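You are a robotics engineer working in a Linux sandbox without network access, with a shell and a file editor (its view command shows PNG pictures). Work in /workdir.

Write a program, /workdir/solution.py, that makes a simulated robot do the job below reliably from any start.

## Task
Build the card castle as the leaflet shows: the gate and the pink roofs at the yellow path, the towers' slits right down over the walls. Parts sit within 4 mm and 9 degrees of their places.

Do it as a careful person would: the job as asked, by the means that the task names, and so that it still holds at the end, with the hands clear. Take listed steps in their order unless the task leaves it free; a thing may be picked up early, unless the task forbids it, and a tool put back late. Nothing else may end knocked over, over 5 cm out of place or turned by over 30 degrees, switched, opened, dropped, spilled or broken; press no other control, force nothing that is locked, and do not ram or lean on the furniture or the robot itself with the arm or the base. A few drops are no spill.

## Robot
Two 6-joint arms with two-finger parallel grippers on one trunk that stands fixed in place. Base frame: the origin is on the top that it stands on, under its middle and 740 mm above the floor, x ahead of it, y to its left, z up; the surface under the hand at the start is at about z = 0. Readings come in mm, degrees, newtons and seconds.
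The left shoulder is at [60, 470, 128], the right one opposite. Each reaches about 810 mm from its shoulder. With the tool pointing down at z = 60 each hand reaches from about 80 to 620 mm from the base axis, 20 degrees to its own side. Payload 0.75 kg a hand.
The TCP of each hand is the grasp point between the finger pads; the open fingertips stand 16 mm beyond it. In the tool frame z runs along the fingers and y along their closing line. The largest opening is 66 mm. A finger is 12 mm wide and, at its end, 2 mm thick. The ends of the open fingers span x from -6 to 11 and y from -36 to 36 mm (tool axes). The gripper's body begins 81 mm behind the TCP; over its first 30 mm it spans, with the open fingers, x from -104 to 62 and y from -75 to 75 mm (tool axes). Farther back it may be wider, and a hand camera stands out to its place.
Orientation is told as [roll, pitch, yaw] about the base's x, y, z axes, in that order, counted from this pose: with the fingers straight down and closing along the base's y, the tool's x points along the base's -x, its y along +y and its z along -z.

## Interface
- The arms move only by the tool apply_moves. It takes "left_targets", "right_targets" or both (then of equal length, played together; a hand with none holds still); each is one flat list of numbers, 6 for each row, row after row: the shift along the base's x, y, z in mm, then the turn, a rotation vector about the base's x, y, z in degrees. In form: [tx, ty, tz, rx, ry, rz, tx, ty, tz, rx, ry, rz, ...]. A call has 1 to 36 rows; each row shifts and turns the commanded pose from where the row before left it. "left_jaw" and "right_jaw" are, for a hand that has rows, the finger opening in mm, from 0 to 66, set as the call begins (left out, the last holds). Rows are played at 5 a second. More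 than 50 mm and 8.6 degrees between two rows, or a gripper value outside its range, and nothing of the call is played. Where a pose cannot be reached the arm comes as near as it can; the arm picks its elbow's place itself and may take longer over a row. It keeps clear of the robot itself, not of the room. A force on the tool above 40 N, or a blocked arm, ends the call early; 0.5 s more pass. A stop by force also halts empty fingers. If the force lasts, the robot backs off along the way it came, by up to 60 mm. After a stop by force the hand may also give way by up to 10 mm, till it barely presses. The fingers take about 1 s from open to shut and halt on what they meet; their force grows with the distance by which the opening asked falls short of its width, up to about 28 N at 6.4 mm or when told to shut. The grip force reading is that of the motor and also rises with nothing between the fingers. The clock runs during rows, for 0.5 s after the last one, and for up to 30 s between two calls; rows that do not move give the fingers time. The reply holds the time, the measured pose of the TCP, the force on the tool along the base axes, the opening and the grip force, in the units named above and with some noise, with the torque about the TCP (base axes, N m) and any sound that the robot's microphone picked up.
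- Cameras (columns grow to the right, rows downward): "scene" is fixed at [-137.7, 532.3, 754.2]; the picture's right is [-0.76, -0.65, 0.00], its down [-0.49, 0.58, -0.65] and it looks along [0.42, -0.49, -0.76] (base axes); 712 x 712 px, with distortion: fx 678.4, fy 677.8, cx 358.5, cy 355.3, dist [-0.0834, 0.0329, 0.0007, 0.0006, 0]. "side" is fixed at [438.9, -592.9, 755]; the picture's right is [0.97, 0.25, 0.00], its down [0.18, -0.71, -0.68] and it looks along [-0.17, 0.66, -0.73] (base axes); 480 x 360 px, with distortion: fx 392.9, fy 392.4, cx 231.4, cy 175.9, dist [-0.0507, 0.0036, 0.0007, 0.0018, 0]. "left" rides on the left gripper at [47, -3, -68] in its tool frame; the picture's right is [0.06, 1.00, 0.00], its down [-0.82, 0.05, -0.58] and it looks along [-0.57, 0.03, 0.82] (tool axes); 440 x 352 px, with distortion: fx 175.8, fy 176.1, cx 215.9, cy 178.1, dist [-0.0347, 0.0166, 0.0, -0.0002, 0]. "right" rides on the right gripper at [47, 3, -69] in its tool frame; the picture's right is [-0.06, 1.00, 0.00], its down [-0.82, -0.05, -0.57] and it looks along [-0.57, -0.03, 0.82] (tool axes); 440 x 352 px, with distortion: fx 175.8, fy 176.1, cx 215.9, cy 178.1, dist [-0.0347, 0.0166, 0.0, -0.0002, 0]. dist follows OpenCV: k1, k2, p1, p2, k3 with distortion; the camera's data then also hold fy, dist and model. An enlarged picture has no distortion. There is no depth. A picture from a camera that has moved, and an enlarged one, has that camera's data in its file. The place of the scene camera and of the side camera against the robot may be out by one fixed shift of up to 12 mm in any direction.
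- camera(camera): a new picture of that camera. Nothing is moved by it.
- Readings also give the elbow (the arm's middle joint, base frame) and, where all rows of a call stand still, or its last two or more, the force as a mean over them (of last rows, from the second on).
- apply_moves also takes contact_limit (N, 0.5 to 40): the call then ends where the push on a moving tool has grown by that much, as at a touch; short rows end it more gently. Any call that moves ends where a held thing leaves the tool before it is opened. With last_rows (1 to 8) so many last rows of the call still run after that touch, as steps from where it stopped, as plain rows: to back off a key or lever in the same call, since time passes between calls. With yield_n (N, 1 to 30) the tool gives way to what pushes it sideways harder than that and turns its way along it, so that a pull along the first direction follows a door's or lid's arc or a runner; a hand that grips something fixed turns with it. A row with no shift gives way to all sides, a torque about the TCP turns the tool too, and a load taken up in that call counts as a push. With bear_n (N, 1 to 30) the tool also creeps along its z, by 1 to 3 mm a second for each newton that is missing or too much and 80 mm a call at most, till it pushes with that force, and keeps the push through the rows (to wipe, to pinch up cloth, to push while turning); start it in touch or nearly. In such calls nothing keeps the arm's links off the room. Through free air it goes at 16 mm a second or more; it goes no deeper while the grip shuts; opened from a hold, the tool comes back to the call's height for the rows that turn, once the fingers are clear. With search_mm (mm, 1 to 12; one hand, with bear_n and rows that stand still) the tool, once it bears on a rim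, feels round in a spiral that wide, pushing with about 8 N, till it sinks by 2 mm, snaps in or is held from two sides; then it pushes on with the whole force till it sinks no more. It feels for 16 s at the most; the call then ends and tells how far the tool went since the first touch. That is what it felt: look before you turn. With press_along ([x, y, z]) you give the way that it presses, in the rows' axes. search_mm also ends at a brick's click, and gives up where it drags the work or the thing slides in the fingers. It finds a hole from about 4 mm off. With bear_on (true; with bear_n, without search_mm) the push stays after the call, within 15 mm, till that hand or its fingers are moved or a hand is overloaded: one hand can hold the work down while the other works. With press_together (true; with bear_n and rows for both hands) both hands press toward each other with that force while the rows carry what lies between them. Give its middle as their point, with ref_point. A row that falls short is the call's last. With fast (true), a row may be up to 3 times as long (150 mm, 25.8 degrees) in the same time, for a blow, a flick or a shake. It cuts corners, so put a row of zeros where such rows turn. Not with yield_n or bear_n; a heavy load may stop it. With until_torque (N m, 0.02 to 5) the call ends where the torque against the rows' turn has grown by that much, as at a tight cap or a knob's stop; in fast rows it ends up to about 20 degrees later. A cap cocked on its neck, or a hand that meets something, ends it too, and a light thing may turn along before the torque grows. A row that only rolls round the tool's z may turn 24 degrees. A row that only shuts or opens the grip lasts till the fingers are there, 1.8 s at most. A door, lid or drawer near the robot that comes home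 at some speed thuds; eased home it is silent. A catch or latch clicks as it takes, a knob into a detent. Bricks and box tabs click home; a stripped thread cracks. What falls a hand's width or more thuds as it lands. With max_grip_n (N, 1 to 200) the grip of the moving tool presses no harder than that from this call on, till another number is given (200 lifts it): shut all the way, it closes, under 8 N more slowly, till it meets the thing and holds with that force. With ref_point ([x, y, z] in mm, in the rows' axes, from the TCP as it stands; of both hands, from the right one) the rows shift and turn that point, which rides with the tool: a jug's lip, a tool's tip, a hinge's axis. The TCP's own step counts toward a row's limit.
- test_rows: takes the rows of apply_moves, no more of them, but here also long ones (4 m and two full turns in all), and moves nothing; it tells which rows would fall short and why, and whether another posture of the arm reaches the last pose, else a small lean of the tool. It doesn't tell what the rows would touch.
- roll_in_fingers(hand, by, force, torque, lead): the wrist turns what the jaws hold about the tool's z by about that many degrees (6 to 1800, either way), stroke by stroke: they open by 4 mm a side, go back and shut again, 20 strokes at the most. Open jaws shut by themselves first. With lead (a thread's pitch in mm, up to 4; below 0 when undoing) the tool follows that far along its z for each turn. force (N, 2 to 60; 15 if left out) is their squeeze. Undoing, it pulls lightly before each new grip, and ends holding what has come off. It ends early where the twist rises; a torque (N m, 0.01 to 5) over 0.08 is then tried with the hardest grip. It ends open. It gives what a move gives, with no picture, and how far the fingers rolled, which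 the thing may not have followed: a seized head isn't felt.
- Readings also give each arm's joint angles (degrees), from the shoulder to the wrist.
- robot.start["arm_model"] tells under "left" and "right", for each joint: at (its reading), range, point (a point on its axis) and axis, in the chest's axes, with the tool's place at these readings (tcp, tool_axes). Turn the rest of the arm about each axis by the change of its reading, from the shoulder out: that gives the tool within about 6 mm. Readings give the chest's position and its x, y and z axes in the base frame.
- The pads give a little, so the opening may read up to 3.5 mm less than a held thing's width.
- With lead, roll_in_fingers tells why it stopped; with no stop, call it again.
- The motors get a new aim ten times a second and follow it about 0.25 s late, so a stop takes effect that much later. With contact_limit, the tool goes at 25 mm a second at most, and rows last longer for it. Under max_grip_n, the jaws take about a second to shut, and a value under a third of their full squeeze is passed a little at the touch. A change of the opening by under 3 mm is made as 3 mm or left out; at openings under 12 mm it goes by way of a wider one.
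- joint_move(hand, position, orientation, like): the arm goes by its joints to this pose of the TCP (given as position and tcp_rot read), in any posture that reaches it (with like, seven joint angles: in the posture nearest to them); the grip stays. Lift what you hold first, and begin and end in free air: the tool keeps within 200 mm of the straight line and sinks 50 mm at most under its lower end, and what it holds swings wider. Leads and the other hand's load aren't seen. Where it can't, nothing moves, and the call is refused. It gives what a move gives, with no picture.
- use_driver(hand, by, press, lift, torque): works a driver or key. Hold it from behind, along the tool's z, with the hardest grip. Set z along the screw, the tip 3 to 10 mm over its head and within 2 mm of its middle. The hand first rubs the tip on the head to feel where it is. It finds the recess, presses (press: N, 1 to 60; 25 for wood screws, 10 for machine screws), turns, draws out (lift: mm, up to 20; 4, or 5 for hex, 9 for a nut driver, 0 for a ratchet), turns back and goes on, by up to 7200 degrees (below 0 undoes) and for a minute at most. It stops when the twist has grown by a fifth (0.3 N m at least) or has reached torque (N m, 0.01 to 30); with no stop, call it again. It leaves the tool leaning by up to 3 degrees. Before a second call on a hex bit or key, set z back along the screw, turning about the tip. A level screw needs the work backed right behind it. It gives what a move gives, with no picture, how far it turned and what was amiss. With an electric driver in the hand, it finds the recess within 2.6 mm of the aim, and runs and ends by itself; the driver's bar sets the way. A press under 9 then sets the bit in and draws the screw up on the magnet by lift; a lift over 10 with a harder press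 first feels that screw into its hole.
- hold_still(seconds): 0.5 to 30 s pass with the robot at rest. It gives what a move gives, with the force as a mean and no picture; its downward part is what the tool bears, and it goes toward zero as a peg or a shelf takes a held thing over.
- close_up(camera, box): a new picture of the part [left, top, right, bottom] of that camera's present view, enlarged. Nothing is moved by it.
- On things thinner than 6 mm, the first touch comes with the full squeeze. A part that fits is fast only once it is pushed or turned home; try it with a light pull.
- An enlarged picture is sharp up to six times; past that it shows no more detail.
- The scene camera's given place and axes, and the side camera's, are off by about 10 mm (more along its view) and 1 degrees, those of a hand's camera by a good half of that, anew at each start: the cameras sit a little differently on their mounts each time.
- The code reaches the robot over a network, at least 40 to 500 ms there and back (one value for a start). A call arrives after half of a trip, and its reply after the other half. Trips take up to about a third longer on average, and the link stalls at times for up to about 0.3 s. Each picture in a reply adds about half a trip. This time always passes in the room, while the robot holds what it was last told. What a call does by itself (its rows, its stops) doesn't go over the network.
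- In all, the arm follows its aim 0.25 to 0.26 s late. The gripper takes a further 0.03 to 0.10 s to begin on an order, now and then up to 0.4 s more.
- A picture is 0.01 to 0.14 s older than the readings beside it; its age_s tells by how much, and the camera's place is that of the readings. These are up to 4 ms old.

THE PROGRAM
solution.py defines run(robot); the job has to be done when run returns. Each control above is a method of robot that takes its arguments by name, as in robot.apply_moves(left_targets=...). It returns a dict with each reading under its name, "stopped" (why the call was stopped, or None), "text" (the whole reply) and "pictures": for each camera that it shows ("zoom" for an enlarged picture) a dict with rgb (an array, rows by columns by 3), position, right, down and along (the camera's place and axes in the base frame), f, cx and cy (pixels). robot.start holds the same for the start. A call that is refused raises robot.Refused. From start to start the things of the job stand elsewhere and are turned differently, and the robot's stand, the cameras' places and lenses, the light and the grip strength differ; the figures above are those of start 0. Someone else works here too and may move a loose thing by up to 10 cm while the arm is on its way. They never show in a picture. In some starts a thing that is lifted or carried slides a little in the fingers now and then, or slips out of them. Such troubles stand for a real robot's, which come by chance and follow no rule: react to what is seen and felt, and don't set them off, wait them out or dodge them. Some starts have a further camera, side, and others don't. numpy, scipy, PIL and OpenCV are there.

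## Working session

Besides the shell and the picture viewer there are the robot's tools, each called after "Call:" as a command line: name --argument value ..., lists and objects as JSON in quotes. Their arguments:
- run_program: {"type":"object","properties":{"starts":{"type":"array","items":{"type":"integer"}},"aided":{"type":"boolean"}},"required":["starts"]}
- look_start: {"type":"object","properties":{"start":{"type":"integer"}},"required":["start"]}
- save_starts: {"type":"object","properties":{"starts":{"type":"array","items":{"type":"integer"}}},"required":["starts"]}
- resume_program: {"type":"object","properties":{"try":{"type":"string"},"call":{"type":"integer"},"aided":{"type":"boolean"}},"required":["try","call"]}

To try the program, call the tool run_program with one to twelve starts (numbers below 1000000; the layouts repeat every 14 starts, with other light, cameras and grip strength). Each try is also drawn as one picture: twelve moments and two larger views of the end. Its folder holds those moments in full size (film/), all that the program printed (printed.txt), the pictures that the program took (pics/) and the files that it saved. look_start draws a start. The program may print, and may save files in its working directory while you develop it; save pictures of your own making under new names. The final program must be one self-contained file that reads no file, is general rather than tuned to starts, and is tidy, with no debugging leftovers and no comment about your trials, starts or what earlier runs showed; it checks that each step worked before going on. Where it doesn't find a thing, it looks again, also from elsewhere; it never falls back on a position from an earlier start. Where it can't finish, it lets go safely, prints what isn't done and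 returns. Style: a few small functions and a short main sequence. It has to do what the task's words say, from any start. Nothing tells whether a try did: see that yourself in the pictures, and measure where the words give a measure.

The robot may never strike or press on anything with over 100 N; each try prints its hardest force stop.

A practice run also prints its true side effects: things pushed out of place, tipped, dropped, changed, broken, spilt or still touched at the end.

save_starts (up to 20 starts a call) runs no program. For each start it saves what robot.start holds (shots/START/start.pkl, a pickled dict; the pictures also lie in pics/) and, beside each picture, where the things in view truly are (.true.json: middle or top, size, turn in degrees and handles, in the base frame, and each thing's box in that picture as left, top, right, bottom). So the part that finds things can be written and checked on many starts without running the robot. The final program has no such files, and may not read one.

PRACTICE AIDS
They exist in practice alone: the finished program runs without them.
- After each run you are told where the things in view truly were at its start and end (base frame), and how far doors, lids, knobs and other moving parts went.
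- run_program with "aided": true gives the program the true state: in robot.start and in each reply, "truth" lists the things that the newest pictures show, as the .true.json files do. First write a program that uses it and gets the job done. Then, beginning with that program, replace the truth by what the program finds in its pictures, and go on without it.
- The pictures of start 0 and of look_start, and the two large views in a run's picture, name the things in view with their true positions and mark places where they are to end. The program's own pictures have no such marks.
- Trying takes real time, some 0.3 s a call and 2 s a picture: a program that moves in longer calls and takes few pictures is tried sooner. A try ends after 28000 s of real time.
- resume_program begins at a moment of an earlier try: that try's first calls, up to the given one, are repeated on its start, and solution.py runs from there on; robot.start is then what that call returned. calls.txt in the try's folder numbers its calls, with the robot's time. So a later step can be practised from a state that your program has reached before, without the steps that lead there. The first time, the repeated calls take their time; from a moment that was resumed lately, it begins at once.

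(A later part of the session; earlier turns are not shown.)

```bash
cd /workdir; cat src/f_plan.py
```

```text
# ---------------------------------------------------------------- parts, grasps and free ways

class Kind:
    """A kind of part: its shape, how it is held and put in, and the tilts at which it can be left on the table."""

    def __init__(self, name, number, solids, paints, top, width, gape, way_in, turns, rests, pinches):
        self.name, self.number, self.solids, self.paints, self.top = name, number, solids, paints, top
        self.cloud, self.coarse = skin(solids), skin(solids, 12)
        self.hull = np.unique(ConvexHull(np.concatenate([s.corners for s in solids])).equations.round(4), axis=0)
        self.width, self.gape, self.way_in, self.entry, self.rests = width, gape, way_in, way_in[0][0] - 4, rests
        self.alike = np.array([frame(turn * Z) for turn in turns])
        leans = (0, 8.8, -8.8) if name == "wall" else (0,)  # a slot leaves a wall that much play
        self.leans = np.array([frame(lean * X, 4.5 * Z) @ frame(at=-4.5 * Z) for lean in leans])
        self.grasps, self.costs, self.grazing = (np.array(column) for column in zip(*pinches))


def pinches(point, depth, turns, leans, cost=0.0, grazing=False):
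    """Grasps at a point of a part, with their costs: best is a lean that shows the part to the hand camera."""
    return [(pointing(point, turn, lean) @ frame(at=[-3.5, 0, -depth]),
             cost + min(abs(lean + 22) / 22, 2.5) ** 2 + 4 * (lean > 5), grazing) for turn in turns for lean in leans]


def merlon_pinches():
    """Grasps across two merlons. In the grazing ones, for a fallen wall, the fingertips end at its far face."""
    grasps = []
    for x, turn in itertools.product((0, -22, 22), (90, 270)):
        grasps += pinches((x, 0, 59.5), 16, [turn], range(-45, 46, 5), 1.5 * (x != 0))
        for lean in [*range(-90, -30, 5), *range(35, 91, 5)]:
            cos, sin = np.cos(np.radians(lean)), abs(np.sin(np.radians(lean)))
            far = np.sign(lean * (turn - 180))
            point = x, far * (1.5 - 5 * cos), WALL_SHOULDER + 1.5 + sin * (3 / max(cos, 0.3) - 5)
            grasps += pinches(point, 16, [turn], [lean], 4 + 1.5 * (x != 0), True)
    return grasps


# The way in: heights above the seat, each with the share of the supports' offset that the part follows there.
SHORT_WAY = [(height, 1) for height in (12, 8, 5, 2, 0)]
LONG_WAY = [*((height, 1) for height in (68, 62, 57, 53, 50, 47)), (42, 0.6), (36, 0.2), (27, 0), (18, 0), (9, 0),
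            (5, 0), (2, 0), (0, 0)]
ALL_ROUND = range(0, 360, 10)
WALL = Kind("wall", 4, wall_model(), ("lilac",), WALL_TOP, 33, 39, SHORT_WAY, (0, 180), (-90, 90), merlon_pinches())
SIDEWAYS = [side * lean for side in (-1, 1) for lean in (75, 90, 105, 120, 135)]
TOWER = Kind("tower", 4, tower_model(), ("white", "hole", "purple"), TOWER_TOP, 44, 62, LONG_WAY, (0,), (0, 90),
             pinches((0, 0, 80), 12, ALL_ROUND, range(-60, 61, 5))
             + [pinch for z in (65, 47, 30, 15) for pinch in pinches((0, 0, z), 12, ALL_ROUND, SIDEWAYS, (65 - z) / 8)])
BLUE, PINK = (Kind(paint + " roof", 2, roof_model(paint), (paint,), ROOF_TOP, 52, 66, SHORT_WAY, ALL_ROUND,
                   (0, 0, 12, 24, 120), pinches((0, 0, 15), 12, ALL_ROUND, [*range(-70, 71, 5), *SIDEWAYS]))
              for paint in ("blue", "pink"))
KINDS = BLUE, PINK, WALL, TOWER
TUBE = TOWER.solids[:5]  # a tower without its slits and windows
WALL_LOOKALIKES = [flip @ frame(at=by * X) for flip in (np.eye(4), frame(180 * X, WALL_TOP * Z))
                   for by in (-22, -11, 0, 11, 22)]

# Where the parts belong on the base: four slots, four corners and the corners' tops, each from the path round.
PLACES = [frame(90 * k * Z) @ frame(at=at) for at in ([0, -PITCH, FLOOR], [-PITCH, -PITCH, FLOOR],
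          [-PITCH, -PITCH, FLOOR + TOWER_TOP - ROOF_PLUG]) for k in range(4)]
STEPS = {"gate": [0], "wall": [1, 2, 3], "tower": [4, 5, 6, 7], "blue roof": [10, 11], "pink roof": [8, 9]}


class Part:
    """A piece of the kit, and the place in the castle that it has been built into, if any."""

    def __init__(self, kind, pose):
        self.kind, self.pose, self.gate, self.place = kind, pose, False, None
        self.suspect = False  # whether trouble may have moved it
        self.darkness = 0.0  # for a tower, where its side has looked dark

    @property
    def name(self):
        return "gate" if self.gate else self.kind.name

    @property
    def middle(self):
        return apply(self.pose, self.kind.top / 2 * Z)

    @property
    def tilt(self):
        return angle(self.pose[:3, 2], Z)


class Table:
    """All that is known to stand on the table."""

    BASE_CLOUD, LEAFLET_CLOUD = skin(BASE, 4), skin(LEAFLET, 8)
    ROBOT_CLOUD = skin([Solid("black", rings((56, 0), (56, 70)), traced=False),
                        Solid("black", np.r_[rings((42, 70)), rings((60, 450)) - 90 * X], traced=False)]
                       + [Solid("black", rings((r, 0), (r, z)) + shoulder(side) * [1, 1, 0], traced=False)
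                          for side in (-1, 1) for r, z in ((105, 22), (78, 165))], 8)

    def __init__(self):
        self.base, self.leaflet, self.spots, self.parts = None, None, None, []
        self.rng = np.random.default_rng(0)

    def loose(self):
        return [part for part in self.parts if part.place is None]

    def built(self):
        return [part for part in self.parts if part.place is not None]

    def move_base(self, pose):
        for part in self.built():
            part.pose = pose @ inv(self.base) @ part.pose
        self.base = pose

    def work_left(self):
        """The leaflet's steps that aren't finished, each with its places that are still empty."""
        steps = [(name, [place for place in places if place not in [part.place for part in self.parts]])
                 for name, places in STEPS.items()]
        return [(name, places) for name, places in steps if places]

    def seats(self, kind, place):
        return self.base @ PLACES[place] @ kind.alike

    def is_seated(self, part, place):
        gaps = np.array([gap(seat, part.pose) for seat in self.seats(part.kind, place)])
        turn = np.linalg.norm(gaps[:, 3:], axis=1).min()
        return np.linalg.norm(gaps[0, :3]) < 3.3 and turn < (11 if part.kind is WALL else 7.5)

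    def is_on_base(self, part):
        return np.abs(apply(inv(self.base) @ part.pose, part.kind.cloud)[:, :2]).max(1).min() < 95

    def of_kind(self, kind):
        return [part for part in self.parts if part.kind is kind]

    def supports(self, place):
        """The built parts that the part for this place has to fit onto."""
        under = () if place < 4 else (place - 4, (place - 1) % 4) if place < 8 else (place - 4,)
        return [part for part in self.parts if part.place in under]

    def obstacles(self, *ignored):
        clouds = [apply(part.pose, part.kind.cloud) for part in self.parts if part not in ignored]
        clouds += [apply(pose, cloud) for pose, cloud in ((self.base, self.BASE_CLOUD), (np.eye(4), self.ROBOT_CLOUD),
                                                          (self.leaflet, self.LEAFLET_CLOUD)) if pose is not None]
        return cKDTree(np.concatenate(clouds), balanced_tree=False)

    def scenery(self, but=None, base=True):
        return [(part.kind.solids, part.pose) for part in self.parts if part is not but] + [(BASE, self.base)] * base


def clearance(obstacles, poses, balls):
    """For each pose, the least room between the balls and the obstacles or the table top."""
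    centres = balls[:, :3] @ np.swapaxes(poses[:, :3, :3], 1, 2) + poses[:, None, :3, 3]
    near = obstacles.query(centres, eps=0.1, distance_upper_bound=70)[0]
    return (np.minimum(near, centres[..., 2] - 2) - balls[:, 3]).min(1)


def raised(poses, heights):
    """The poses at each of these heights above themselves."""
    return np.array([frame(at=height * Z) @ poses for height in heights])


def strain(arm, poses, rise):
    """A cost for working at these poses and up to rise mm above them; infinite where the arm can't."""
    leeway = arm.leeway(raised(poses, (0, rise))).min(0)
    stretch = np.clip(75 - joint_angles(arm.side, poses)[..., 2], 0, None)
    return np.where(leeway > 0.5, np.clip(3.5 - leeway, 0, None) + (stretch / 30) ** 2, np.inf)


def crowding(obstacles, pose, balls, grazing=False):
    """A cost for the hand's nearness to other things at this pose and on the way down to it."""
    room = clearance(obstacles, raised(pose, (0, 20, 45, 70)), balls[balls[:, 2] < 5] if grazing else balls).min()
    return np.inf if room < 1 else max(0, 8 - room) / 3


def pick_costs(arm, kind, poses):
    """For each grasp, how awkward it is to take a part that is at this pose, or at each of several."""
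    picks = poses[..., None, :, :] @ kind.grasps
    costs = kind.costs + strain(arm, picks, 60) + (np.degrees(np.arcsin(picks[..., 2, 1])) / 10) ** 2
    return np.where(picks[..., 2, 2] < -0.4, costs, np.inf)


def move_costs(arm, part, goals):
    """For each grasp and goal, how awkward it is to take the part there."""
    kind, costs = part.kind, pick_costs(arm, part.kind, part.pose)
    usable, table = np.isfinite(costs), np.full((len(costs), len(goals)), np.inf)
    table[usable] = costs[usable, None] + strain(arm, goals @ kind.grasps[usable, None], kind.entry + 20)
    return table


class Move:
    """A plan for one arm to take a part with a grasp to a goal, which may be a place in the castle."""

    def __init__(self, cost, arm, part, number, goal):
        self.cost, self.arm, self.part, self.goal, self.place = cost, arm, part, goal, None
        self.grasp, self.grazing = part.kind.grasps[number], part.kind.grazing[number]


def plan_move(table, arms, part, goals, extra=0.0):
    """The least awkward way to take the part to one of the goals without touching anything else, or None."""
    kind, obstacles, balls, known = part.kind, table.obstacles(part), hand_balls(part.kind.gape), {}

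    def crowded(pose, number):
        key = ((pose @ kind.grasps[number]).round(2) + 0.0).tobytes()
        if key not in known:
            known[key] = crowding(obstacles, pose @ kind.grasps[number], balls, kind.grazing[number])
        return known[key]

    costs = np.concatenate([move_costs(arm, part, goals) + extra for arm in arms])
    best = Move(np.inf, None, part, 0, None)
    for row in np.argsort(costs.min(1)):
        if costs[row].min() >= best.cost - 0.3:
            break
        side, number = divmod(row, len(kind.grasps))
        with_pick = costs[row] + crowded(part.pose, number)
        for column in np.argsort(with_pick)[:40]:
            if with_pick[column] >= best.cost - 0.1:
                break
            cost = with_pick[column] + crowded(goals[column], number)
            if cost < best.cost:
                best = Move(cost, arms[side], part, number, goals[column])
    return best if best.arm else None


def easiest_goal(table, arm, goals, extra=0.0):
    """The goal to which the arm can best take the part as it sits in the fingers, or None."""
    poses, obstacles, balls = goals @ inv(arm.held), table.obstacles(arm.part), hand_balls(arm.part.kind.gape - 4)
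    costs = strain(arm, poses, arm.part.kind.entry + 20) + extra
    for k in np.flatnonzero(np.isfinite(costs)):
        costs[k] += crowding(obstacles, poses[k], balls, arm.part.kind is WALL) + np.linalg.norm(gap(arm.pose, poses[k])[3:]) / 200
    return goals[costs.argmin()] if np.isfinite(costs).any() else None


def resting_poses(table, arms, part, count=400):
    """Poses in which a part can be left out of the way, and how awkward it is to build it in from each."""
    kind, rng = part.kind, table.rng
    room = table.obstacles(part).query(table.spots + [[20 * Z], [70 * Z]])[0].min(0)
    chosen = rng.choice(np.flatnonzero(room >= min(70 if kind is WALL else 48, np.percentile(room, 80))), count)
    tilts, roll = rng.choice(kind.rests, count), 90 - heading(part.pose[2])  # that roll keeps the same side up
    rolls = rng.normal(roll, 8, count) * (kind is not WALL)
    turned = spin(2, rng.uniform(0, 360, count)) @ spin(0, tilts) @ spin(2, rolls)
    poses = np.array([frame(R, spot - R[:, 2] * [1, 1, 0] * kind.top / 2 - (kind.coarse @ R[2]).min() * Z)
                      for R, spot in zip(turned, table.spots[chosen])])
    seats = np.concatenate([table.seats(kind, place)[::3 if len(kind.alike) > 2 else 1]
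                            for place in dict(table.work_left())[part.name]])
    onward = [(pick_costs(arm, kind, poses) + strain(arm, seats[:, None] @ kind.grasps, kind.entry + 20).min(0)).min(1)
              for arm in arms]
    return poses, np.minimum(np.min(onward, axis=0), 20) + np.abs(tilts) / 8 + np.clip(85 - room[chosen], 0, None) / 10


def plan_aside(table, arms, part):
    return plan_move(table, arms, part, *resting_poses(table, arms, part))


def plan_building(table, arms, parts, places):
    """The easiest move in the best pairing of parts and places, or None."""
    moves = {(part, place): plan_move(table, arms, part, table.seats(part.kind, place))
             for part in parts for place in places}
    costs = {pair: move.cost if move else 30 for pair, move in moves.items()}
    pairings = [list(zip(parts, order)) for order in itertools.permutations(places, len(parts))]
    pairing = min(pairings, key=lambda pairs: sum(costs[pair] for pair in pairs))
    part, place = min(pairing, key=costs.get)
    log("costs", [(part.middle.round()[:2], [round(costs[part, p], 1) for p in places]) for part in parts])
    if costs[part, place] < 30:
        moves[part, place].place = place
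        return moves[part, place]


def possible_moves(table, arms):
    """Plans for the next move, from the most to the least wanted; None for each that can't be made."""
    name, places = table.work_left()[0]
    parts = [part for part in table.loose() if part.name == name]
    for part in filter(table.is_on_base, table.loose()):
        if part in parts:
            yield plan_building(table, arms, [part], places)
        yield plan_aside(table, arms, part)
    if parts:
        yield plan_building(table, arms, parts, places)
    for part in parts:
        if part.kind is not WALL or part.tilt > 12:
            yield plan_aside(table, arms, part)
    for part, other in sorted(itertools.product(parts, table.loose()),
                              key=lambda pair: np.linalg.norm(pair[0].middle - pair[1].middle)):
        if other is not part and other.kind is not WALL and np.linalg.norm(part.middle - other.middle) < 150:
            yield plan_aside(table, arms, other)


def plan_route(arm, goal, obstacles, balls):
    """Joint angles that lead up, across and down to the goal; the shortest such way with room to spare."""
    hub = joint_angles(arm.side, arm.stance(270, 250, 290, -90, 0))
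    heights = np.arange(0, 221, 20)
    legs = []
    for end in (arm.pose, goal):
        poses = raised(end, heights)
        room, leeway = clearance(obstacles, poses, balls), arm.leeway(poses)
        fine = (room > min(room[0], 4) - 2) & (leeway > min(leeway[0], 0) - 0.2)
        legs.append(joint_angles(arm.side, poses[:np.r_[fine, False].argmin()]))
    best = -np.inf, None
    for via in ([], [hub]):
        for up, down in sorted(itertools.product(*(range(0, len(leg), 2) for leg in legs)), key=sum):
            corners = [legs[0][up], *via, legs[1][down]]
            if via:
                corners[1] = np.r_[hub[:5], (corners[0][5] + corners[2][5]) / 2]
            across = np.concatenate([np.linspace(a, b, int(np.abs(a - b).max() / 3) + 2)
                                     for a, b in zip(corners, corners[1:])])
            room = clearance(obstacles, tool_pose(arm.side, across), balls).min()
            if room > best[0]:
                best = room, [*legs[0][1:up + 1], *corners, corners[-1], *legs[1][:down][::-1]]
            if room > 18:
                return best[1]
    return best[1] if best[0] > 3 else None
```

```bash
cd /workdir; cat src/f_see.py
```

```text
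# ---------------------------------------------------------------- finding everything on the table

class Votes:
    """For points in the room over the table, how well all pictures agree that a kind of part is there."""

    CELL, LOW, SHAPE = 6.0, np.array([-138.0, -498, -6]), np.array([108, 167, 31])

    def __init__(self, views, known):
        cells = (grid(*map(np.arange, self.SHAPE)) * self.CELL + self.LOW).astype(np.float32)
        channels = [kind.paints for kind in KINDS] + [("table",), ("wood",)]
        sums = np.zeros((len(cells), len(channels) + 2), np.float32)
        for view in (view for view in views if not view.close):
            like = {paint: likeness(view.colour, paint) for paint in PAINTS}
            *layers, ground, solid = (np.max([like[paint] for paint in paints], axis=0) for paints in
                                      channels + [("table", "wood", "green"), ("white", "lilac", "hole")])
            layers += [cv2.erode(ground * (1 - solid), np.ones((2, 2))), np.ones_like(ground)]
            ahead = np.flatnonzero(unit(cells - np.float32(view.eye)) @ np.float32(view.pose[:3, 2]) > 0.5)
            column, row = np.clip(view.project(cells[ahead]).round().astype(int), 0, view.size - 1).T
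            telling = view.arm.clear.copy()
            for part in known:
                corners = apply(part.pose, part.kind.coarse)
                if ((corners - view.eye) @ view.pose[:3, 2]).min() > 20:
                    cv2.fillConvexPoly(telling, cv2.convexHull(view.project(corners).round().astype(np.int32)), 0)
            sums[ahead] += (np.dstack(layers) * telling[..., None])[row, column]
        *shares, empty = (sums[:, :-1] / (sums[:, -1:] + 1)).T.reshape(-1, *self.SHAPE)
        self.shares = {kind: share * np.exp(-6 * empty) for kind, share in zip(KINDS, shares)}
        unseen = 0.5 / (sums[:, -1] + 1).reshape(self.SHAPE)
        self.grounds = {level: (share + unseen)[..., level] for level, share in ((1, shares[-2]), (2, shares[-1]))}
        self.cells = cells.reshape(*self.SHAPE, 3)

    def flat_spots(self):
        """Points with bare table or board all round them."""
        disc = cv2.getStructuringElement(cv2.MORPH_ELLIPSE, (11, 11))
        return np.concatenate([self.cells[:, :, level][cv2.erode(share, disc, borderValue=0) > 0.4]
                               for level, share in self.grounds.items()])

    def at(self, kind, points):
        index = np.moveaxis((points - self.LOW) / self.CELL, -1, 0)
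        return map_coordinates(self.shares[kind], index, order=1, mode="nearest")

    def erase(self, kind, pose, margin):
        """Take back the votes in and round a part."""
        near = np.linalg.norm(self.cells - pose[:3, 3], axis=-1) < 120
        self.shares[kind][near] *= outside(kind.hull, apply(inv(pose), self.cells[near])) > margin

    def scattered(self, kind, upright, rng, count=4000):
        """Random poses, standing or fallen, whose middles lie where the votes stand out."""
        share, (x, _, z) = self.shares[kind].astype(float), np.moveaxis(self.cells, -1, 0)
        salience = np.clip(gaussian_filter(share, 1.2) - gaussian_filter(share, 5), 1e-6, None) ** 2
        salience *= (np.abs(x - 175) < 250) & (np.abs(z - 7 - kind.top / 2) < 7 if upright else z < 110)
        tilts = rng.choice([0] if upright else [20, 45, 70, 90, 90, 90, 120], count)
        poses = np.tile(np.eye(4), (count, 1, 1))
        poses[:, :3, :3] = spin(2, rng.uniform(0, 360, count)) @ spin(1, tilts) @ spin(2, rng.uniform(0, 360, count))
        poses[:, :3, 3] = rng.choice(self.cells.reshape(-1, 3), count, p=salience.ravel() / salience.sum())
        return poses @ frame(at=-kind.top / 2 * Z)

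    def search(self, kind, probes, poses, freedom, rng):
        """By random steps from some poses, the one at which a shape stands out best."""
        inner, outer, outward = probes
        middle = inner.mean(0)
        for size in np.geomspace(1, 0.15, 12):
            within, without = (poses[:, None, :3, 3] + points @ np.swapaxes(poses[:, :3, :3], 1, 2)
                               for points in (inner, outer))
            open_air = poses[:, 2, :3] @ outward.T > -0.4
            merits = ((self.at(kind, within) * (within[..., 2] > -2)).mean(1)
                      - (self.at(kind, without) * open_air).sum(1) / open_air.sum(1))
            order = np.argsort(-merits)[:400]
            middles = within[order].mean(1)
            betters = np.triu(np.linalg.norm(middles[:, None] - middles, axis=2) < 40).sum(0)
            best = poses[order[betters < 4][:20]]
            poses = np.tile(best, (16, 1, 1))
            steps = rng.normal(0, size, (len(poses), 6)) * freedom * (np.arange(len(poses)) >= len(best))[:, None]
            poses[:, :3, 3] += poses[:, :3, :3] @ middle + steps[:, :3]
            poses[:, :3, :3] = Rotation.from_rotvec(steps[:, 3:], degrees=True).as_matrix() @ poses[:, :3, :3]
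            poses[:, :3, 3] -= poses[:, :3, :3] @ middle
        return best[0]


def probes_of(kind, rng, count=130):
    """Points just inside a part, points a little way outside it, and the outward direction at those."""
    points = rng.uniform(kind.cloud.min(0) - 12, kind.cloud.max(0) + 12, (8000, 3))
    height = outside(kind.hull, points)
    inner, outer = points[np.abs(height + 3) < 3.5][:count], points[np.abs(height - 8) < 3][:count]
    return inner, outer, kind.hull[(outer @ kind.hull[:, :3].T + kind.hull[:, 3]).argmax(1), :3]


def views_of(views, point, count=6):
    """The views that show a point largest."""
    def shows(view):
        pixels = view.project(point + 25 * np.r_[np.eye(3), -np.eye(3)])
        clear = view.holds(pixels) if view.close else view.sample(pixels, view.arm.clear)
        return (point - view.eye) @ view.pose[:3, 2] > 0 and clear.mean() > 0.8

    return sorted(filter(shows, views), key=lambda view: np.linalg.norm(point - view.eye) / view.focal[0])[:count]


def find_leaflet(views, votes, rng):
    """The pose of the leaflet, as a thing to keep clear of: a white slope with green in its pictures."""
    inner = grid([16, 30], np.arange(-200, 201, 20), [12])
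    outer = np.r_[grid([-8], np.arange(-200, 201, 20), [12]), grid(np.arange(16, 40, 4), [-226, 226], [12, 18])]
    best = 3, None
    for ahead in (0, 180):
        poses = np.array([frame((ahead + turn) * Z) @ frame(at=[far, aside, 0]) for turn, far, aside in
                          grid(np.arange(-28, 29, 4), np.arange(50, 480, 10), np.arange(-200, 201, 25))])
        pose = votes.search(TOWER, (inner, outer, 0 * outer), poses, [5, 15, 0, 0, 0, 2], rng)
        near, green = views_of(views, pose[:3, 3], 12), 0
        for view in near:
            pixels = view.project(apply(pose, Table.LEAFLET_CLOUD))
            green += (likeness(view.sample(pixels), "green") > 0.5) @ view.sample(pixels, view.arm.clear) / len(near)
        if green > best[0]:
            best = green, fit_model(near, LEAFLET, pose, [6, 10, 1, 0.5, 0.5, 2], reaches=(10, 6, 4)).pose
    return best[1]


def resting_spots(table, votes):
    """Bare spots that lie well between the things on the table, and so are surely on it, but not in the walls' rack."""
    spots, things = votes.flat_spots(), table.obstacles().data
    edges = ConvexHull(things[things[:, 2] < 20, :2]).equations
    spots = spots[outside(np.insert(edges, 2, 0, axis=1), spots) < -25]
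    for wall in table.of_kind(WALL):
        spots = spots[(np.abs(apply(inv(wall.pose), spots)[:, :2]) > [70, 45]).any(1)]
    return spots


def find_slits(table, views, tower):
    """Turn the tower's pose about its axis, or end over end, till slits and windows lie where it has looked dark."""
    turns, heights = np.meshgrid(np.arange(0, 360, 3), np.arange(5.5, 90, 4), indexing="ij")
    outward, scenery = spin(2, turns)[..., 0], table.scenery(but=tower)
    marks = (((np.abs(wrap(turns)) < 4) | (np.abs(turns - 90) < 4)) & (heights < SLIT_TOP)
             | (np.abs(turns - 225) < 13) & (np.abs(np.abs(heights - 55) - 17) < 8))
    darkness = tower.darkness + np.zeros(turns.shape)
    for view in views:
        pose = fit_model([view], TUBE, tower.pose, [2, 2, 2, 1, 1, 1], scenery, (4, 3)).pose
        points = apply(pose, TOWER_RADIUS * outward + heights[..., None] * Z)
        rays, pixels = unit(points - view.eye), view.project(points)
        first = cast_rays([(TUBE, pose), *scenery, *view.hand], view.eye, rays.reshape(-1, 3))[0].reshape(turns.shape)
        facing = -(rays @ pose[:3, :3] * outward).sum(-1)
        seen = (first == 0) & view.holds(pixels) & (facing > 0.3)
        light = view.sample(pixels)[..., 0] * seen
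        dark = np.ma.array(np.sort(light, axis=1)[:, -4:-3] - light, mask=~seen)
        dark = np.clip((dark - np.ma.median(dark, axis=0)).filled(0), 0, 0.6)
        dark = np.max([0.8 * np.roll(dark, 1, 0), dark, 0.8 * np.roll(dark, -1, 0)], axis=0)
        weight = seen * (seen.sum(1, keepdims=True) > 17) * np.minimum(facing / 0.3 - 1, 1)
        darkness += (dark - 0.2) * weight * (1 if view.close else 0.5)
    choices = [(np.roll(darkness, -step - (way < 0), 0)[::way, ::way], step, way)
               for step in range(len(turns)) for way in (1, -1)]
    tower.darkness, step, way = max(choices, key=lambda choice: choice[0][marks].sum())
    log("slits", tower.darkness[marks].sum(), max(m[marks].sum() for m, s, w in choices if w != way or abs(wrap(3 * (s - step))) > 20), step, way)
    tower.pose = tower.pose @ frame(3 * step * Z) @ (np.eye(4) if way > 0 else frame(180 * X, TOWER_TOP * Z))


def confirm(table, views, part, doubt):
    """Fit a part to the pictures from its rough pose, trying the poses in which it would look much the same."""
    kind, scenery, rough = part.kind, table.scenery(but=part), TUBE if part.kind is TOWER else part.kind.solids
    fit = fit_model(views, rough, part.pose, doubt, scenery, (16, 8, 4) if views and views[0].close else (10, 6, 4))
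    for view in views:
        if view.close:  # it shows more than the arm knows of its own pose
            view.move(fit.pose @ inv(fit_model([view], rough, fit.pose, [2, 2, 2, 0.5, 0.5, 0.5], scenery).pose))
    part.pose = fit.pose
    if fit.share > 0.25 and kind is TOWER:
        find_slits(table, views, part)
    for _ in range(2 if fit.share > 0.25 and kind is WALL else 0):
        part.pose = max((fit_model(views, kind.solids, part.pose @ change, doubt / 2, scenery, (4,))
                         for change in WALL_LOOKALIKES[:5 if part.tilt < 20 else None]),
                        key=lambda fit: fit.count * fit.share).pose
    fit = fit_model(views, kind.solids, part.pose, doubt, scenery, (6, 4, 3))
    part.pose = fit.pose
    return fit


def is_same(part, other):
    """Whether two parts of a kind are really one."""
    across = np.abs(apply(inv(part.pose) @ other.pose, other.kind.coarse)[:, 1]).mean()
    apart = np.linalg.norm(part.middle - other.middle)
    return part.kind is other.kind and (apart < 50 and across < 6 if part.kind is WALL else apart < 15)


def overlaps(table, part):
    """Whether a part would reach into the table top, the base or another part."""
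    points = apply(part.pose, part.kind.coarse)
    hulls = [(other.kind.hull, other.pose) for other in table.parts] + [(BASE[0].planes, table.base)]
    return (points[:, 2].min() < -7 or any(is_same(other, part) for other in table.parts)
            or any((outside(hull, apply(inv(pose), points)) < -5).mean() > 0.03 for hull, pose in hulls))


def guesses_for(table, votes, kind):
    """Rough poses, one by one, at which a missing part may be: standing ones first, then those that lie anyhow."""
    share, rng, tried = votes.shares[kind], table.rng, []
    for name, places in table.work_left()[:1]:
        if table.built() and name == kind.name:
            yield from (table.base @ PLACES[place] @ lean for place in places for lean in kind.leans)
    for upright, tries in ((True, 3 + kind.number), (False, 12)):
        votes.shares[kind] = share.copy()
        for _ in range(tries):
            for part in table.parts:
                if part.kind is WALL is kind and part.place is None and part.tilt < 9 and part not in tried:
                    tried.append(part)
                    yield from (part.pose @ frame(at=side * RACK_PITCH * Y) for side in (-1, 1))
                if part.kind is kind:
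                    votes.erase(kind, part.pose, 15)
            freedom = [6, 6, 0, 0, 0, 10] if upright else [6, 6, 6, 10, 10, 10]
            pose = votes.search(kind, probes_of(kind, rng), votes.scattered(kind, upright, rng), freedom, rng)
            yield pose
            votes.erase(kind, pose, 0)
    for wall, side, tilt in itertools.product(table.of_kind(WALL) * (kind is WALL), (-1, 1), (15, 25, 38, 55)):
        if wall.tilt < 12:  # leaning against another wall
            yield wall.pose @ frame(side * tilt * X, side * (3 + 60 * np.sin(np.radians(tilt))) * Y)


def find_parts(table, views, votes):
    """Add the parts that the table lacks, as far as the pictures show them; those that need a closer look."""
    possible, doubtful = outside(BASE[0].planes, apply(inv(table.base), votes.cells)) > 4, []
    if table.leaflet is not None:
        cells = apply(inv(table.leaflet), votes.cells)
        possible &= (cells[..., 0] < 0.47 * cells[..., 2]) | (np.abs(cells[..., 1]) > 230)
    for kind in KINDS:
        votes.shares[kind] *= possible
        for pose in guesses_for(table, votes, kind) if len(table.of_kind(kind)) < kind.number else []:
            part = Part(kind, pose)
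            if any(is_same(other, part) for other in table.parts):
                continue
            doubt = [10, 10, 3, 1.5, 1.5, 15] if kind is WALL and part.tilt < 10 else [10, 10, 10, 15, 15, 15]
            fit = confirm(table, views_of(views, part.middle), part, np.array(doubt))
            good = fit.share > (0.48 if kind is WALL and part.tilt < 10 else 0.58) and fit.count > 60 and not overlaps(table, part)
            log("  found" if good else "  not", kind.name, part.middle.round(), round(part.tilt), 0, fit.share, fit.count)
            if good:
                table.parts.append(part)
                if kind is TOWER or fit.share < 0.6 or part.tilt > 30 or table.is_on_base(part):
                    doubtful.append(part)
                if len(table.of_kind(kind)) == kind.number:
                    break
    return doubtful


def door_darkness(table, views, wall):
    """By how much the wall's faces are darker where a gate has its door than to the sides of that."""
    points, lights = apply(wall.pose, grid([-30, -7, 7, 30], [0], [18, 22, 26])), []
    for view in views_of(views, wall.middle, 10):
        scene = [(WALL.solids, wall.pose), *table.scenery(but=wall)]
        number = cast_rays(scene, view.eye, unit(points - view.eye))[0].reshape(4, 3)
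        light = view.sample(view.project(points))[:, 0].reshape(4, 3)
        if abs(unit(wall.middle - view.eye) @ wall.pose[:3, 1]) > 0.15:
            lights += list(([1, -1, -1, 1] @ light / 2)[(number == 0).all(0)])
    return np.median(lights) if lights else 0.0
```

```bash
cd /workdir; cat src/g_act.py src/h_main.py
```

```text
# ---------------------------------------------------------------- moving about and looking closely

PARKED = 325, 280, 280, -122, -27  # a stance: x, y, z, turn and lean


def travel(table, arm, goal, **options):
    """Move the hand, with the part that it holds, to the goal by a free way."""
    balls = hand_balls(arm.opening)
    if arm.part:
        balls = np.r_[balls, np.insert(apply(arm.held, arm.part.kind.coarse), 3, 3.0, axis=1)]
    route = plan_route(arm, goal, table.obstacles(arm.part), balls)
    if route is None:
        raise Trouble("there is no free way")
    arm.follow(route, **options)


def park(table, arms, but=None):
    """Take the open hands out of the way, to where their cameras see the castle from two corners."""
    for arm in sorted(arms, key=lambda arm: arm.pose[1, 3] * arm.side):
        goal = arm.stance(*PARKED)
        if arm is not but and np.linalg.norm(gap(arm.pose, goal)[:3]) > 30:
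            travel(table, arm, goal, jaw=66)


def refit(table, views, part, doubt, guesses=None, reaches=(14, 8, 4, 3)):
    """Correct a part's pose from pictures, starting from the best of some guesses; whether it was seen."""
    scenery = table.scenery(but=part)
    fits = [fit_model(views, part.kind.solids, guess, doubt, scenery, reaches)
            for guess in ([part.pose] if guesses is None else guesses)]
    fit = max(fits, key=lambda fit: fit.count * fit.share)
    log("refit", part.name, gap(part.pose, fit.pose), fit.share, [int(f.count) for f in fits][:3], *[shot(view, part.kind.solids, fit.pose, scenery) for view in views])
    seen = fit.share > 0.5 and fit.count > 30
    if seen:
        part.pose = fit.pose
    return seen


def refit_base(table, view, doubt=(3, 3, 1.5, 0.3, 0.3, 1)):
    """Correct the poses of the base and of all that is built on it; whether it was seen."""
    fit = fit_model([view], BASE, table.base, doubt, table.scenery(base=False), (10, 5, 3))
    log("base", gap(table.base, fit.pose), fit.share, fit.count, shot(view, BASE, fit.pose, table.scenery(base=False)))
    seen = fit.share > 0.5 and fit.count > 40
    if seen:
        table.move_base(fit.pose)
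    return seen


def refit_castle(table, view, place):
    """Correct the castle's pose by the base or, at a roof's place, by the tower under it; whether that was seen."""
    if place < 8:
        return refit_base(table, view)
    tower, = table.supports(place)
    known = tower.pose
    seen = refit(table, [view], tower, [3, 3, 2, 0.3, 0.3, 1], reaches=(12, 6, 3))
    change, tower.pose = tower.pose @ inv(known), known
    table.move_base(change @ table.base)
    return seen


def align(table, view):
    """Correct a picture's pose so that it shows the base where that is known to be; whether it shows it."""
    known = table.base
    seen = refit_base(table, view, (6, 6, 4, 1, 1, 1.5))
    view.move(known @ inv(table.base))
    table.move_base(known)
    return seen


def inspect(table, arms):
    """Look at the castle with both parked hands; whether its uppermost parts sit in their places."""
    park(table, arms)
    views = [arm.look(apply(table.base, 60 * Z), 300) for arm in arms]
    if not any(refit_base(table, view, (6, 6, 4, 1, 1, 1.5)) for view in views):
        return False
    views, built = [view for view in views if align(table, view)], table.built()
    for part in sorted(built, key=lambda part: -part.place):
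        guesses = table.base @ PLACES[part.place] @ part.kind.leans
        seen = refit(table, views, part, [1, 1, 1, 1.5, 1.5, 1.5], guesses, (5, 3))
        log("   built", part.name, part.place, gap(PLACES[part.place], inv(table.base) @ part.pose), truth_of(part))
        covered = any(part in table.supports(other.place) for other in table.built())
        if not covered and not (seen and table.is_seated(part, part.place)):
            part.place, part.suspect = None, True
    return table.built() == built


def walk_round(table, arms, point, count=3):
    """Enlarged pictures of a point, taken aslant from sides that lie as far apart as can be."""
    obstacles, balls, views, turns = table.obstacles(), hand_balls(66), [], []
    choices = [(arm, turn, pointing(point, turn, -40) @ frame(at=[-15, 0, -150]))
               for arm in arms for turn in range(0, 360, 15)]
    choices = [(arm, turn, pose) for arm, turn, pose in choices
               if arm.leeway(raised(pose, (0, 60))).min() > 3 and clearance(obstacles, pose[None], balls) > 15]
    for _ in range(count if choices else 0):
        arm, turn, pose = max(choices, key=lambda choice: min([120] + [abs(wrap(choice[1] - done)) for done in turns])
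                              + point[1] * choice[0].side / 10)
        park(table, arms, but=arm)
        travel(table, arm, pose)
        views.append(arm.look(point, 170))
        turns.append(turn)
    return views


# ---------------------------------------------------------------- taking a part and putting it down

GRIP = 6  # newtons


def settle(arm, held, goal, within):
    """Correct the hand's pose till the point that it carries rests at the goal."""
    for _ in range(8):
        miss = gap(arm.pose @ held, goal)
        if np.hypot(*miss[:2]) < within and abs(miss[2]) < 2 * within:
            return
        arm.glide(goal @ inv(held), 3)


def lower(arm, start, goal):
    """Lower the hand in short steps till it is there or is held up; how far it then is above the goal."""
    way, lags = gap(start, goal), [0.0]
    count = int(-way[2] / 3) + 1
    for share in [*np.arange(1, count + 1) / count, 1, 1]:
        aim = nudged(start, way * share)
        arm.glide(aim, 1.5)
        lags.append(-gap(arm.pose, aim)[2])
        if min(lags[-2:]) > 3.5 or gap(arm.pose, goal)[2] > -0.8:
            break
    return -gap(arm.pose, goal)[2]


def pick(table, move):
    """Take the part and lift it."""
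    arm, part, grasp = move.arm, move.part, move.grasp
    travel(table, arm, shifted(part.pose @ grasp, 55 * Z), jaw=part.kind.gape)
    guesses = [shifted(part.pose, by) for by in grid([0, -7, 7], [0, -7, 7], [0])]
    if not refit(table, [arm.look(part.middle, 140)], part, [5, 5, 3, 2, 2, 4], guesses):
        raise Trouble(f"a {part.name} isn't where it was")
    arm.glide(shifted(part.pose @ grasp, 12 * Z), 8)
    settle(arm, inv(grasp), shifted(part.pose, 12 * Z), 1.5)
    if not refit(table, [arm.look(part.middle, 140)], part, [5, 5, 3, 2, 2, 4]):
        raise Trouble(f"a {part.name} isn't where it was")
    settle(arm, inv(grasp), shifted(part.pose, 10 * Z), 1.5)
    if lower(arm, shifted(part.pose @ grasp, 10 * Z), shifted(part.pose @ grasp, -2 * move.grazing * Z)) > 3 + 3 * move.grazing:
        raise Trouble("the fingers met something")
    arm.set_jaw(0, rows=8, max_grip_n=GRIP)
    log("gripped", arm.opening, arm.grip, gap(arm.pose, part.pose @ grasp))
    arm.part, arm.held, part.place = part, inv(arm.pose) @ part.pose, None
    arm.glide(shifted(arm.pose, 18 * Z), 3)
    arm.glide(shifted(arm.pose, 30 * Z), 8)
    check_hold(table, arm)


def watch(arm):
    """An enlarged picture of the held part's lower end and what is round it."""
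    view = arm.look(apply(arm.pose @ arm.held, 0.3 * arm.part.kind.top * Z), 150)
    arm.part.pose = arm.pose @ arm.held
    return view


def is_holding(arm):
    return arm.part is not None and abs(arm.opening - arm.part.kind.width + 1) < 5


def check_hold(table, arm):
    """See how the part sits in the fingers, where it may have swung or slid."""
    if not is_holding(arm):
        raise Trouble(f"the {arm.part.name} isn't in the fingers")
    view, pivot = watch(arm), frame(at=[3.5, 0, 13])
    guesses = [shifted(arm.pose @ pivot @ frame(swing * Y) @ inv(pivot) @ arm.held, -slide * Z)
               for swing in range(-60, 61, 6) for slide in (0, 6, 12)]
    if not any(refit(table, [view], arm.part, [3, 3, 3, 4, 4, 4], poses) for poses in (None, guesses)):
        raise Trouble(f"the {arm.part.name} has slipped")
    if arm.part.kind is TOWER:
        find_slits(table, [view], arm.part)
        refit(table, [view], arm.part, [3, 3, 3, 4, 4, 4])
    arm.held = inv(arm.pose) @ arm.part.pose


def entry_offset(table, place):
    """By how much the tops of the parts that a place's part meets are off their places, in the base's axes."""
    offset = np.zeros(3)
    for part in table.supports(place):
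        pose, seat = inv(table.base) @ part.pose, PLACES[part.place]
        if part.kind is WALL:
            top = apply(PLACES[place], WALL_SHOULDER * Z)
            offset += pose[:3, 1] * ((pose[:3, 3] - top) @ pose[:3, 1]) * [1, 1, 0]
        else:
            offset += apply(pose, TOWER_TOP * Z) - apply(seat, TOWER_TOP * Z)
    return offset


def insert(table, arm, place, seat):
    """Lower the held part into its seat, looking after each step; whether it went in."""
    part, offset = arm.part, entry_offset(table, place)
    for number, (height, share) in enumerate(part.kind.way_in):
        for push in range(3):
            aim = table.base @ shifted(seat, height * Z + share * offset)
            arm.glide(aim @ inv(arm.held), 1.5 if number else 4)
            if number == 0:
                settle(arm, arm.held, aim, 0.8)
            view = watch(arm)
            refit_castle(table, view, place)
            seen = refit(table, [view], part, [2, 2, 2, 3, 3, 3])
            miss = gap(part.pose, table.base @ shifted(seat, height * Z + share * offset))
            log("  insert", height, miss, arm.opening)
            if not seen or np.hypot(*miss[3:5]) > 4.5 or (push == 2 and miss[2] < -3):
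                return False
            if miss[2] > (-3 if height else -1.2):
                break
    return True


def let_go(arm):
    arm.set_jaw(arm.part.kind.gape, rows=4)
    arm.part = None
    arm.glide(shifted(arm.pose, 15 * Z), 3)
    arm.glide(shifted(arm.pose, 35 * Z), 10)


def build_in(table, arm, place):
    """Carry the held part to its place in the castle and put it in."""
    part, kind = arm.part, arm.part.kind
    for attempt in range(5):
        goal = easiest_goal(table, arm, table.seats(kind, place))
        if goal is None:
            raise Trouble(f"the {part.name} sits badly in the fingers")
        seat = inv(table.base) @ goal
        travel(table, arm, table.base @ shifted(seat, (kind.entry + 15) * Z + entry_offset(table, place)) @ inv(arm.held))
        check_hold(table, arm)
        seen = [refit_castle(table, arm.look(), place)]
        view = arm.look(apply(table.base @ seat, kind.entry * Z), 110)
        seen += [refit(table, [view], under, [1, 1, 1, 1, 1, 1], reaches=(8, 4, 3)) for under in table.supports(place)]
        if not any(seen):
            raise Trouble("the castle isn't where it was")
        log("offset", entry_offset(table, place))
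        if insert(table, arm, place, seat):
            part.place = place
            return let_go(arm)
        arm.glide(shifted(arm.pose, (kind.entry + 15 - gap(table.base @ seat, arm.pose @ arm.held)[2]) * Z), 3)
        check_hold(table, arm)
    raise Trouble(f"the {part.name} doesn't go in")


def set_down(table, arm, goal):
    """Leave the held part on the table."""
    travel(table, arm, shifted(goal, 35 * Z) @ inv(arm.held))
    with contextlib.suppress(Trouble):
        check_hold(table, arm)
    start = shifted(goal, 10 * Z) @ inv(arm.held)
    arm.glide(start, 4)
    lower(arm, start, goal @ inv(arm.held))
    arm.part.pose = goal
    let_go(arm)


def make_move(table, arms):
    """Build the next part in, or first move one that is in the way or lies badly."""
    move = next(filter(None, possible_moves(table, arms)), None)
    if move is None:
        raise Trouble(f"no {table.work_left()[0][0]} can be taken")
    log("== move", move.part.name, move.part.middle.round(), move.place, move.goal[:3, 3].round(), move.arm.name, move.cost, np.degrees(np.arctan2(move.grasp[2, 0], -move.grasp[2, 2])), len(REC))
    park(table, arms, but=move.arm)
    move.part.suspect = True
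    pick(table, move)
    if move.place is None:
        set_down(table, move.arm, move.goal)
    else:
        build_in(table, move.arm, move.place)
        if not inspect(table, arms):
            raise Trouble("not all that is built sits in its place")
    move.part.suspect = False


def free_hand(table, arms, arm):
    """After trouble, put down what the hand still holds, open it and raise it."""
    if is_holding(arm):
        goal = easiest_goal(table, arm, *resting_poses(table, arms, arm.part))
        if goal is not None:
            with contextlib.suppress(Trouble):
                set_down(table, arm, goal)
    if is_holding(arm):
        height = apply(arm.pose @ arm.held, arm.part.kind.cloud)[:, 2].min()
        lower(arm, arm.pose, shifted(arm.pose, -max(height - 3, 1) * Z))
    arm.set_jaw(min(66, arm.opening + 8), rows=3)
    arm.part = None
    arm.glide(shifted(arm.pose, np.clip(200 - arm.pose[2, 3], 0, 80) * Z), 6)


# ---------------------------------------------------------------- looking over the table, and the job itself

PATIENCE = 7  # how many troubles to bear at one stage of the castle

# Stances (x, y, z, turn, lean) to take pictures from; the low ones are for the empty base only.
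REST = 280, 450, 300, 0, 0
HIGH_TOUR = [(330, 420, 290, -140, -5), (340, 260, 290, -175, -10), (330, 90, 290, -160, 0),
             PARKED, (330, 130, 290, -60, 0), (250, 330, 300, -20, -5), (200, 150, 300, 0, -10),
             (220, 130, 280, 65, -10), (160, 210, 290, 90, -5), (150, 260, 280, -140, -15)]
LOW_TOUR = [(210, 400, 300, -90, 0), (210, 290, 300, -90, 10), (200, 300, 260, -180, 0), (200, 150, 260, -180, 0),
            (170, 0, 190, -180, -25), (190, -20, 180, -90, -25), (210, 170, 290, -90, 10), (140, 20, 180, 0, 30),
            (190, -10, 180, 30, 18)]


def tour(arm, stances, jitter=np.zeros(5)):
    views = []
    for stance in stances:
        with contextlib.suppress(Trouble):
            arm.swing(arm.stance(*stance + jitter))
        views.append(arm.look())
    arm.swing(arm.stance(*REST))
    return views


def get_bearings(table, arms):
    """Calibrate cameras and arms on the base; the pictures taken for that."""
    views = []
    for arm in arms:
        x, y, z = arm.pose[:3, 3]
        arm.glide(shifted(arm.pose, [min(x, 330) - x, 0, max(0, 280 - z) * (abs(y) > 200)]), 40)
        arm.swing(arm.stance(*REST), jaw=66)
    for arm in arms:
        for stance in LOW_TOUR[:4]:
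            arm.swing(arm.stance(*stance))
            if calibrate_camera(arm):
                break
        own = tour(arm, LOW_TOUR) + tour(arm, HIGH_TOUR)
        calibrate_colours(arm, own)
        views += own
    table.base = calibrate_arms(arms, views)
    return views


def look_again(table, arms):
    """New pictures of the whole table, from stances a little off the earlier ones."""
    inspect(table, arms)
    for arm in arms:
        arm.swing(arm.stance(*REST), jaw=66)
    jitter = table.rng.uniform([-10, 0, 0, -15, -6], [10, 25, 15, 15, 6])
    views = [view for arm in arms for view in tour(arm, HIGH_TOUR, jitter)]
    near, scenery = views_of(views, table.base[:3, 3], 8), table.scenery(base=False)
    fit = fit_model(near, BASE, table.base, [6, 6, 2, 0.3, 0.3, 2], scenery, (10, 5, 3))
    log("base again", gap(table.base, fit.pose), fit.share)
    if fit.share < 0.55:
        fits = [fit_model(near, BASE, found.pose, [9, 9, 9, 3, 3, 3]) for found in map(find_base, near) if found]
        if not fits:
            raise Trouble("the base isn't seen")
        fit = max(fits, key=lambda fit: fit.count)
        fit.pose = path_first(fit.pose, views)
    table.move_base(fit.pose)
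    return views


def study(table, arms, views, part):
    """Look closely at a part that the pictures leave in doubt, and drop it if it isn't there."""
    close = walk_round(table, arms, part.middle)
    for view in close if table.is_on_base(part) else []:
        align(table, view)
    views += close
    part.darkness = part.darkness * (not part.suspect)
    before = part.pose  # dev
    fit = confirm(table, close or views_of(views, part.middle), part, np.array([8, 8, 8, 8, 8, 8]))
    log("study", part.name, part.middle.round(), gap(before, fit.pose), fit.share, *[shot(view, part.kind.solids, fit.pose, table.scenery(but=part)) for view in close])
    part.suspect = False
    if fit.share < 0.45:
        table.parts.remove(part)


def take_stock(table, arms, views):
    """Find out from the pictures where every part is, and which ones sit in their places."""
    log("survey", snapshot(table, views))
    doubtful = []
    for part in table.loose():
        fit = fit_model(views_of(views, part.middle), part.kind.solids, part.pose, [4, 4, 4, 3, 3, 3],
                        table.scenery(but=part), (4, 3))
        log("known", part.name, part.middle.round(), gap(part.pose, fit.pose), fit.share)
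        if fit.share < 0.45 or np.abs(gap(part.pose, fit.pose)).max() > 10:
            table.parts.remove(part)
        elif fit.share < 0.6 or part.suspect:
            doubtful.append(part)
    votes = Votes(views, table.parts)
    if table.leaflet is None:
        table.leaflet = find_leaflet(views, votes, table.rng)
    for part in doubtful + find_parts(table, views, votes):
        study(table, arms, views, part)
    walls = table.of_kind(WALL)
    if walls and not any(wall.gate for wall in walls):
        darkness = [door_darkness(table, views, wall) for wall in walls]
        log("doors", darkness)
        walls[np.argmax(darkness)].gate = max(darkness) > 0.3
    if table.spots is None:
        table.spots = resting_spots(table, Votes(views, table.parts))
    for name, places in table.work_left():
        for part, place in itertools.product(table.loose(), places):
            if part.name == name and table.is_seated(part, place):
                part.place = place
    log("stock", [(p.name, p.middle.round(), round(p.tilt), p.place) for p in table.parts], len(table.spots))


def run(robot):
    table, arms = Table(), [Arm(robot, name) for name in ("left", "right")]
    troubles = []  # for each, how many parts had been built in
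    while troubles.count(len(table.built())) < PATIENCE:
        try:
            take_stock(table, arms, get_bearings(table, arms) if table.base is None else look_again(table, arms))
            if len(table.parts) < len(PLACES) and len(troubles) < 2:
                raise Trouble("not all parts are seen")
            while table.work_left():
                make_move(table, arms)
            if not inspect(table, arms):
                raise Trouble("not all that is built sits in its place")
            print("The castle is built.")
            return
        except (Trouble, robot.Refused) as trouble:
            print(f"Looking again: {trouble}.")
            log("!! TROUBLE", trouble, len(REC))
            troubles.append(len(table.built()))
            for arm in arms:
                with contextlib.suppress(Trouble, robot.Refused):
                    free_hand(table, arms, arm)
    print("Not done:", ", ".join(f"{len(places)} x {name}" for name, places in table.work_left()) or "the last check")
```

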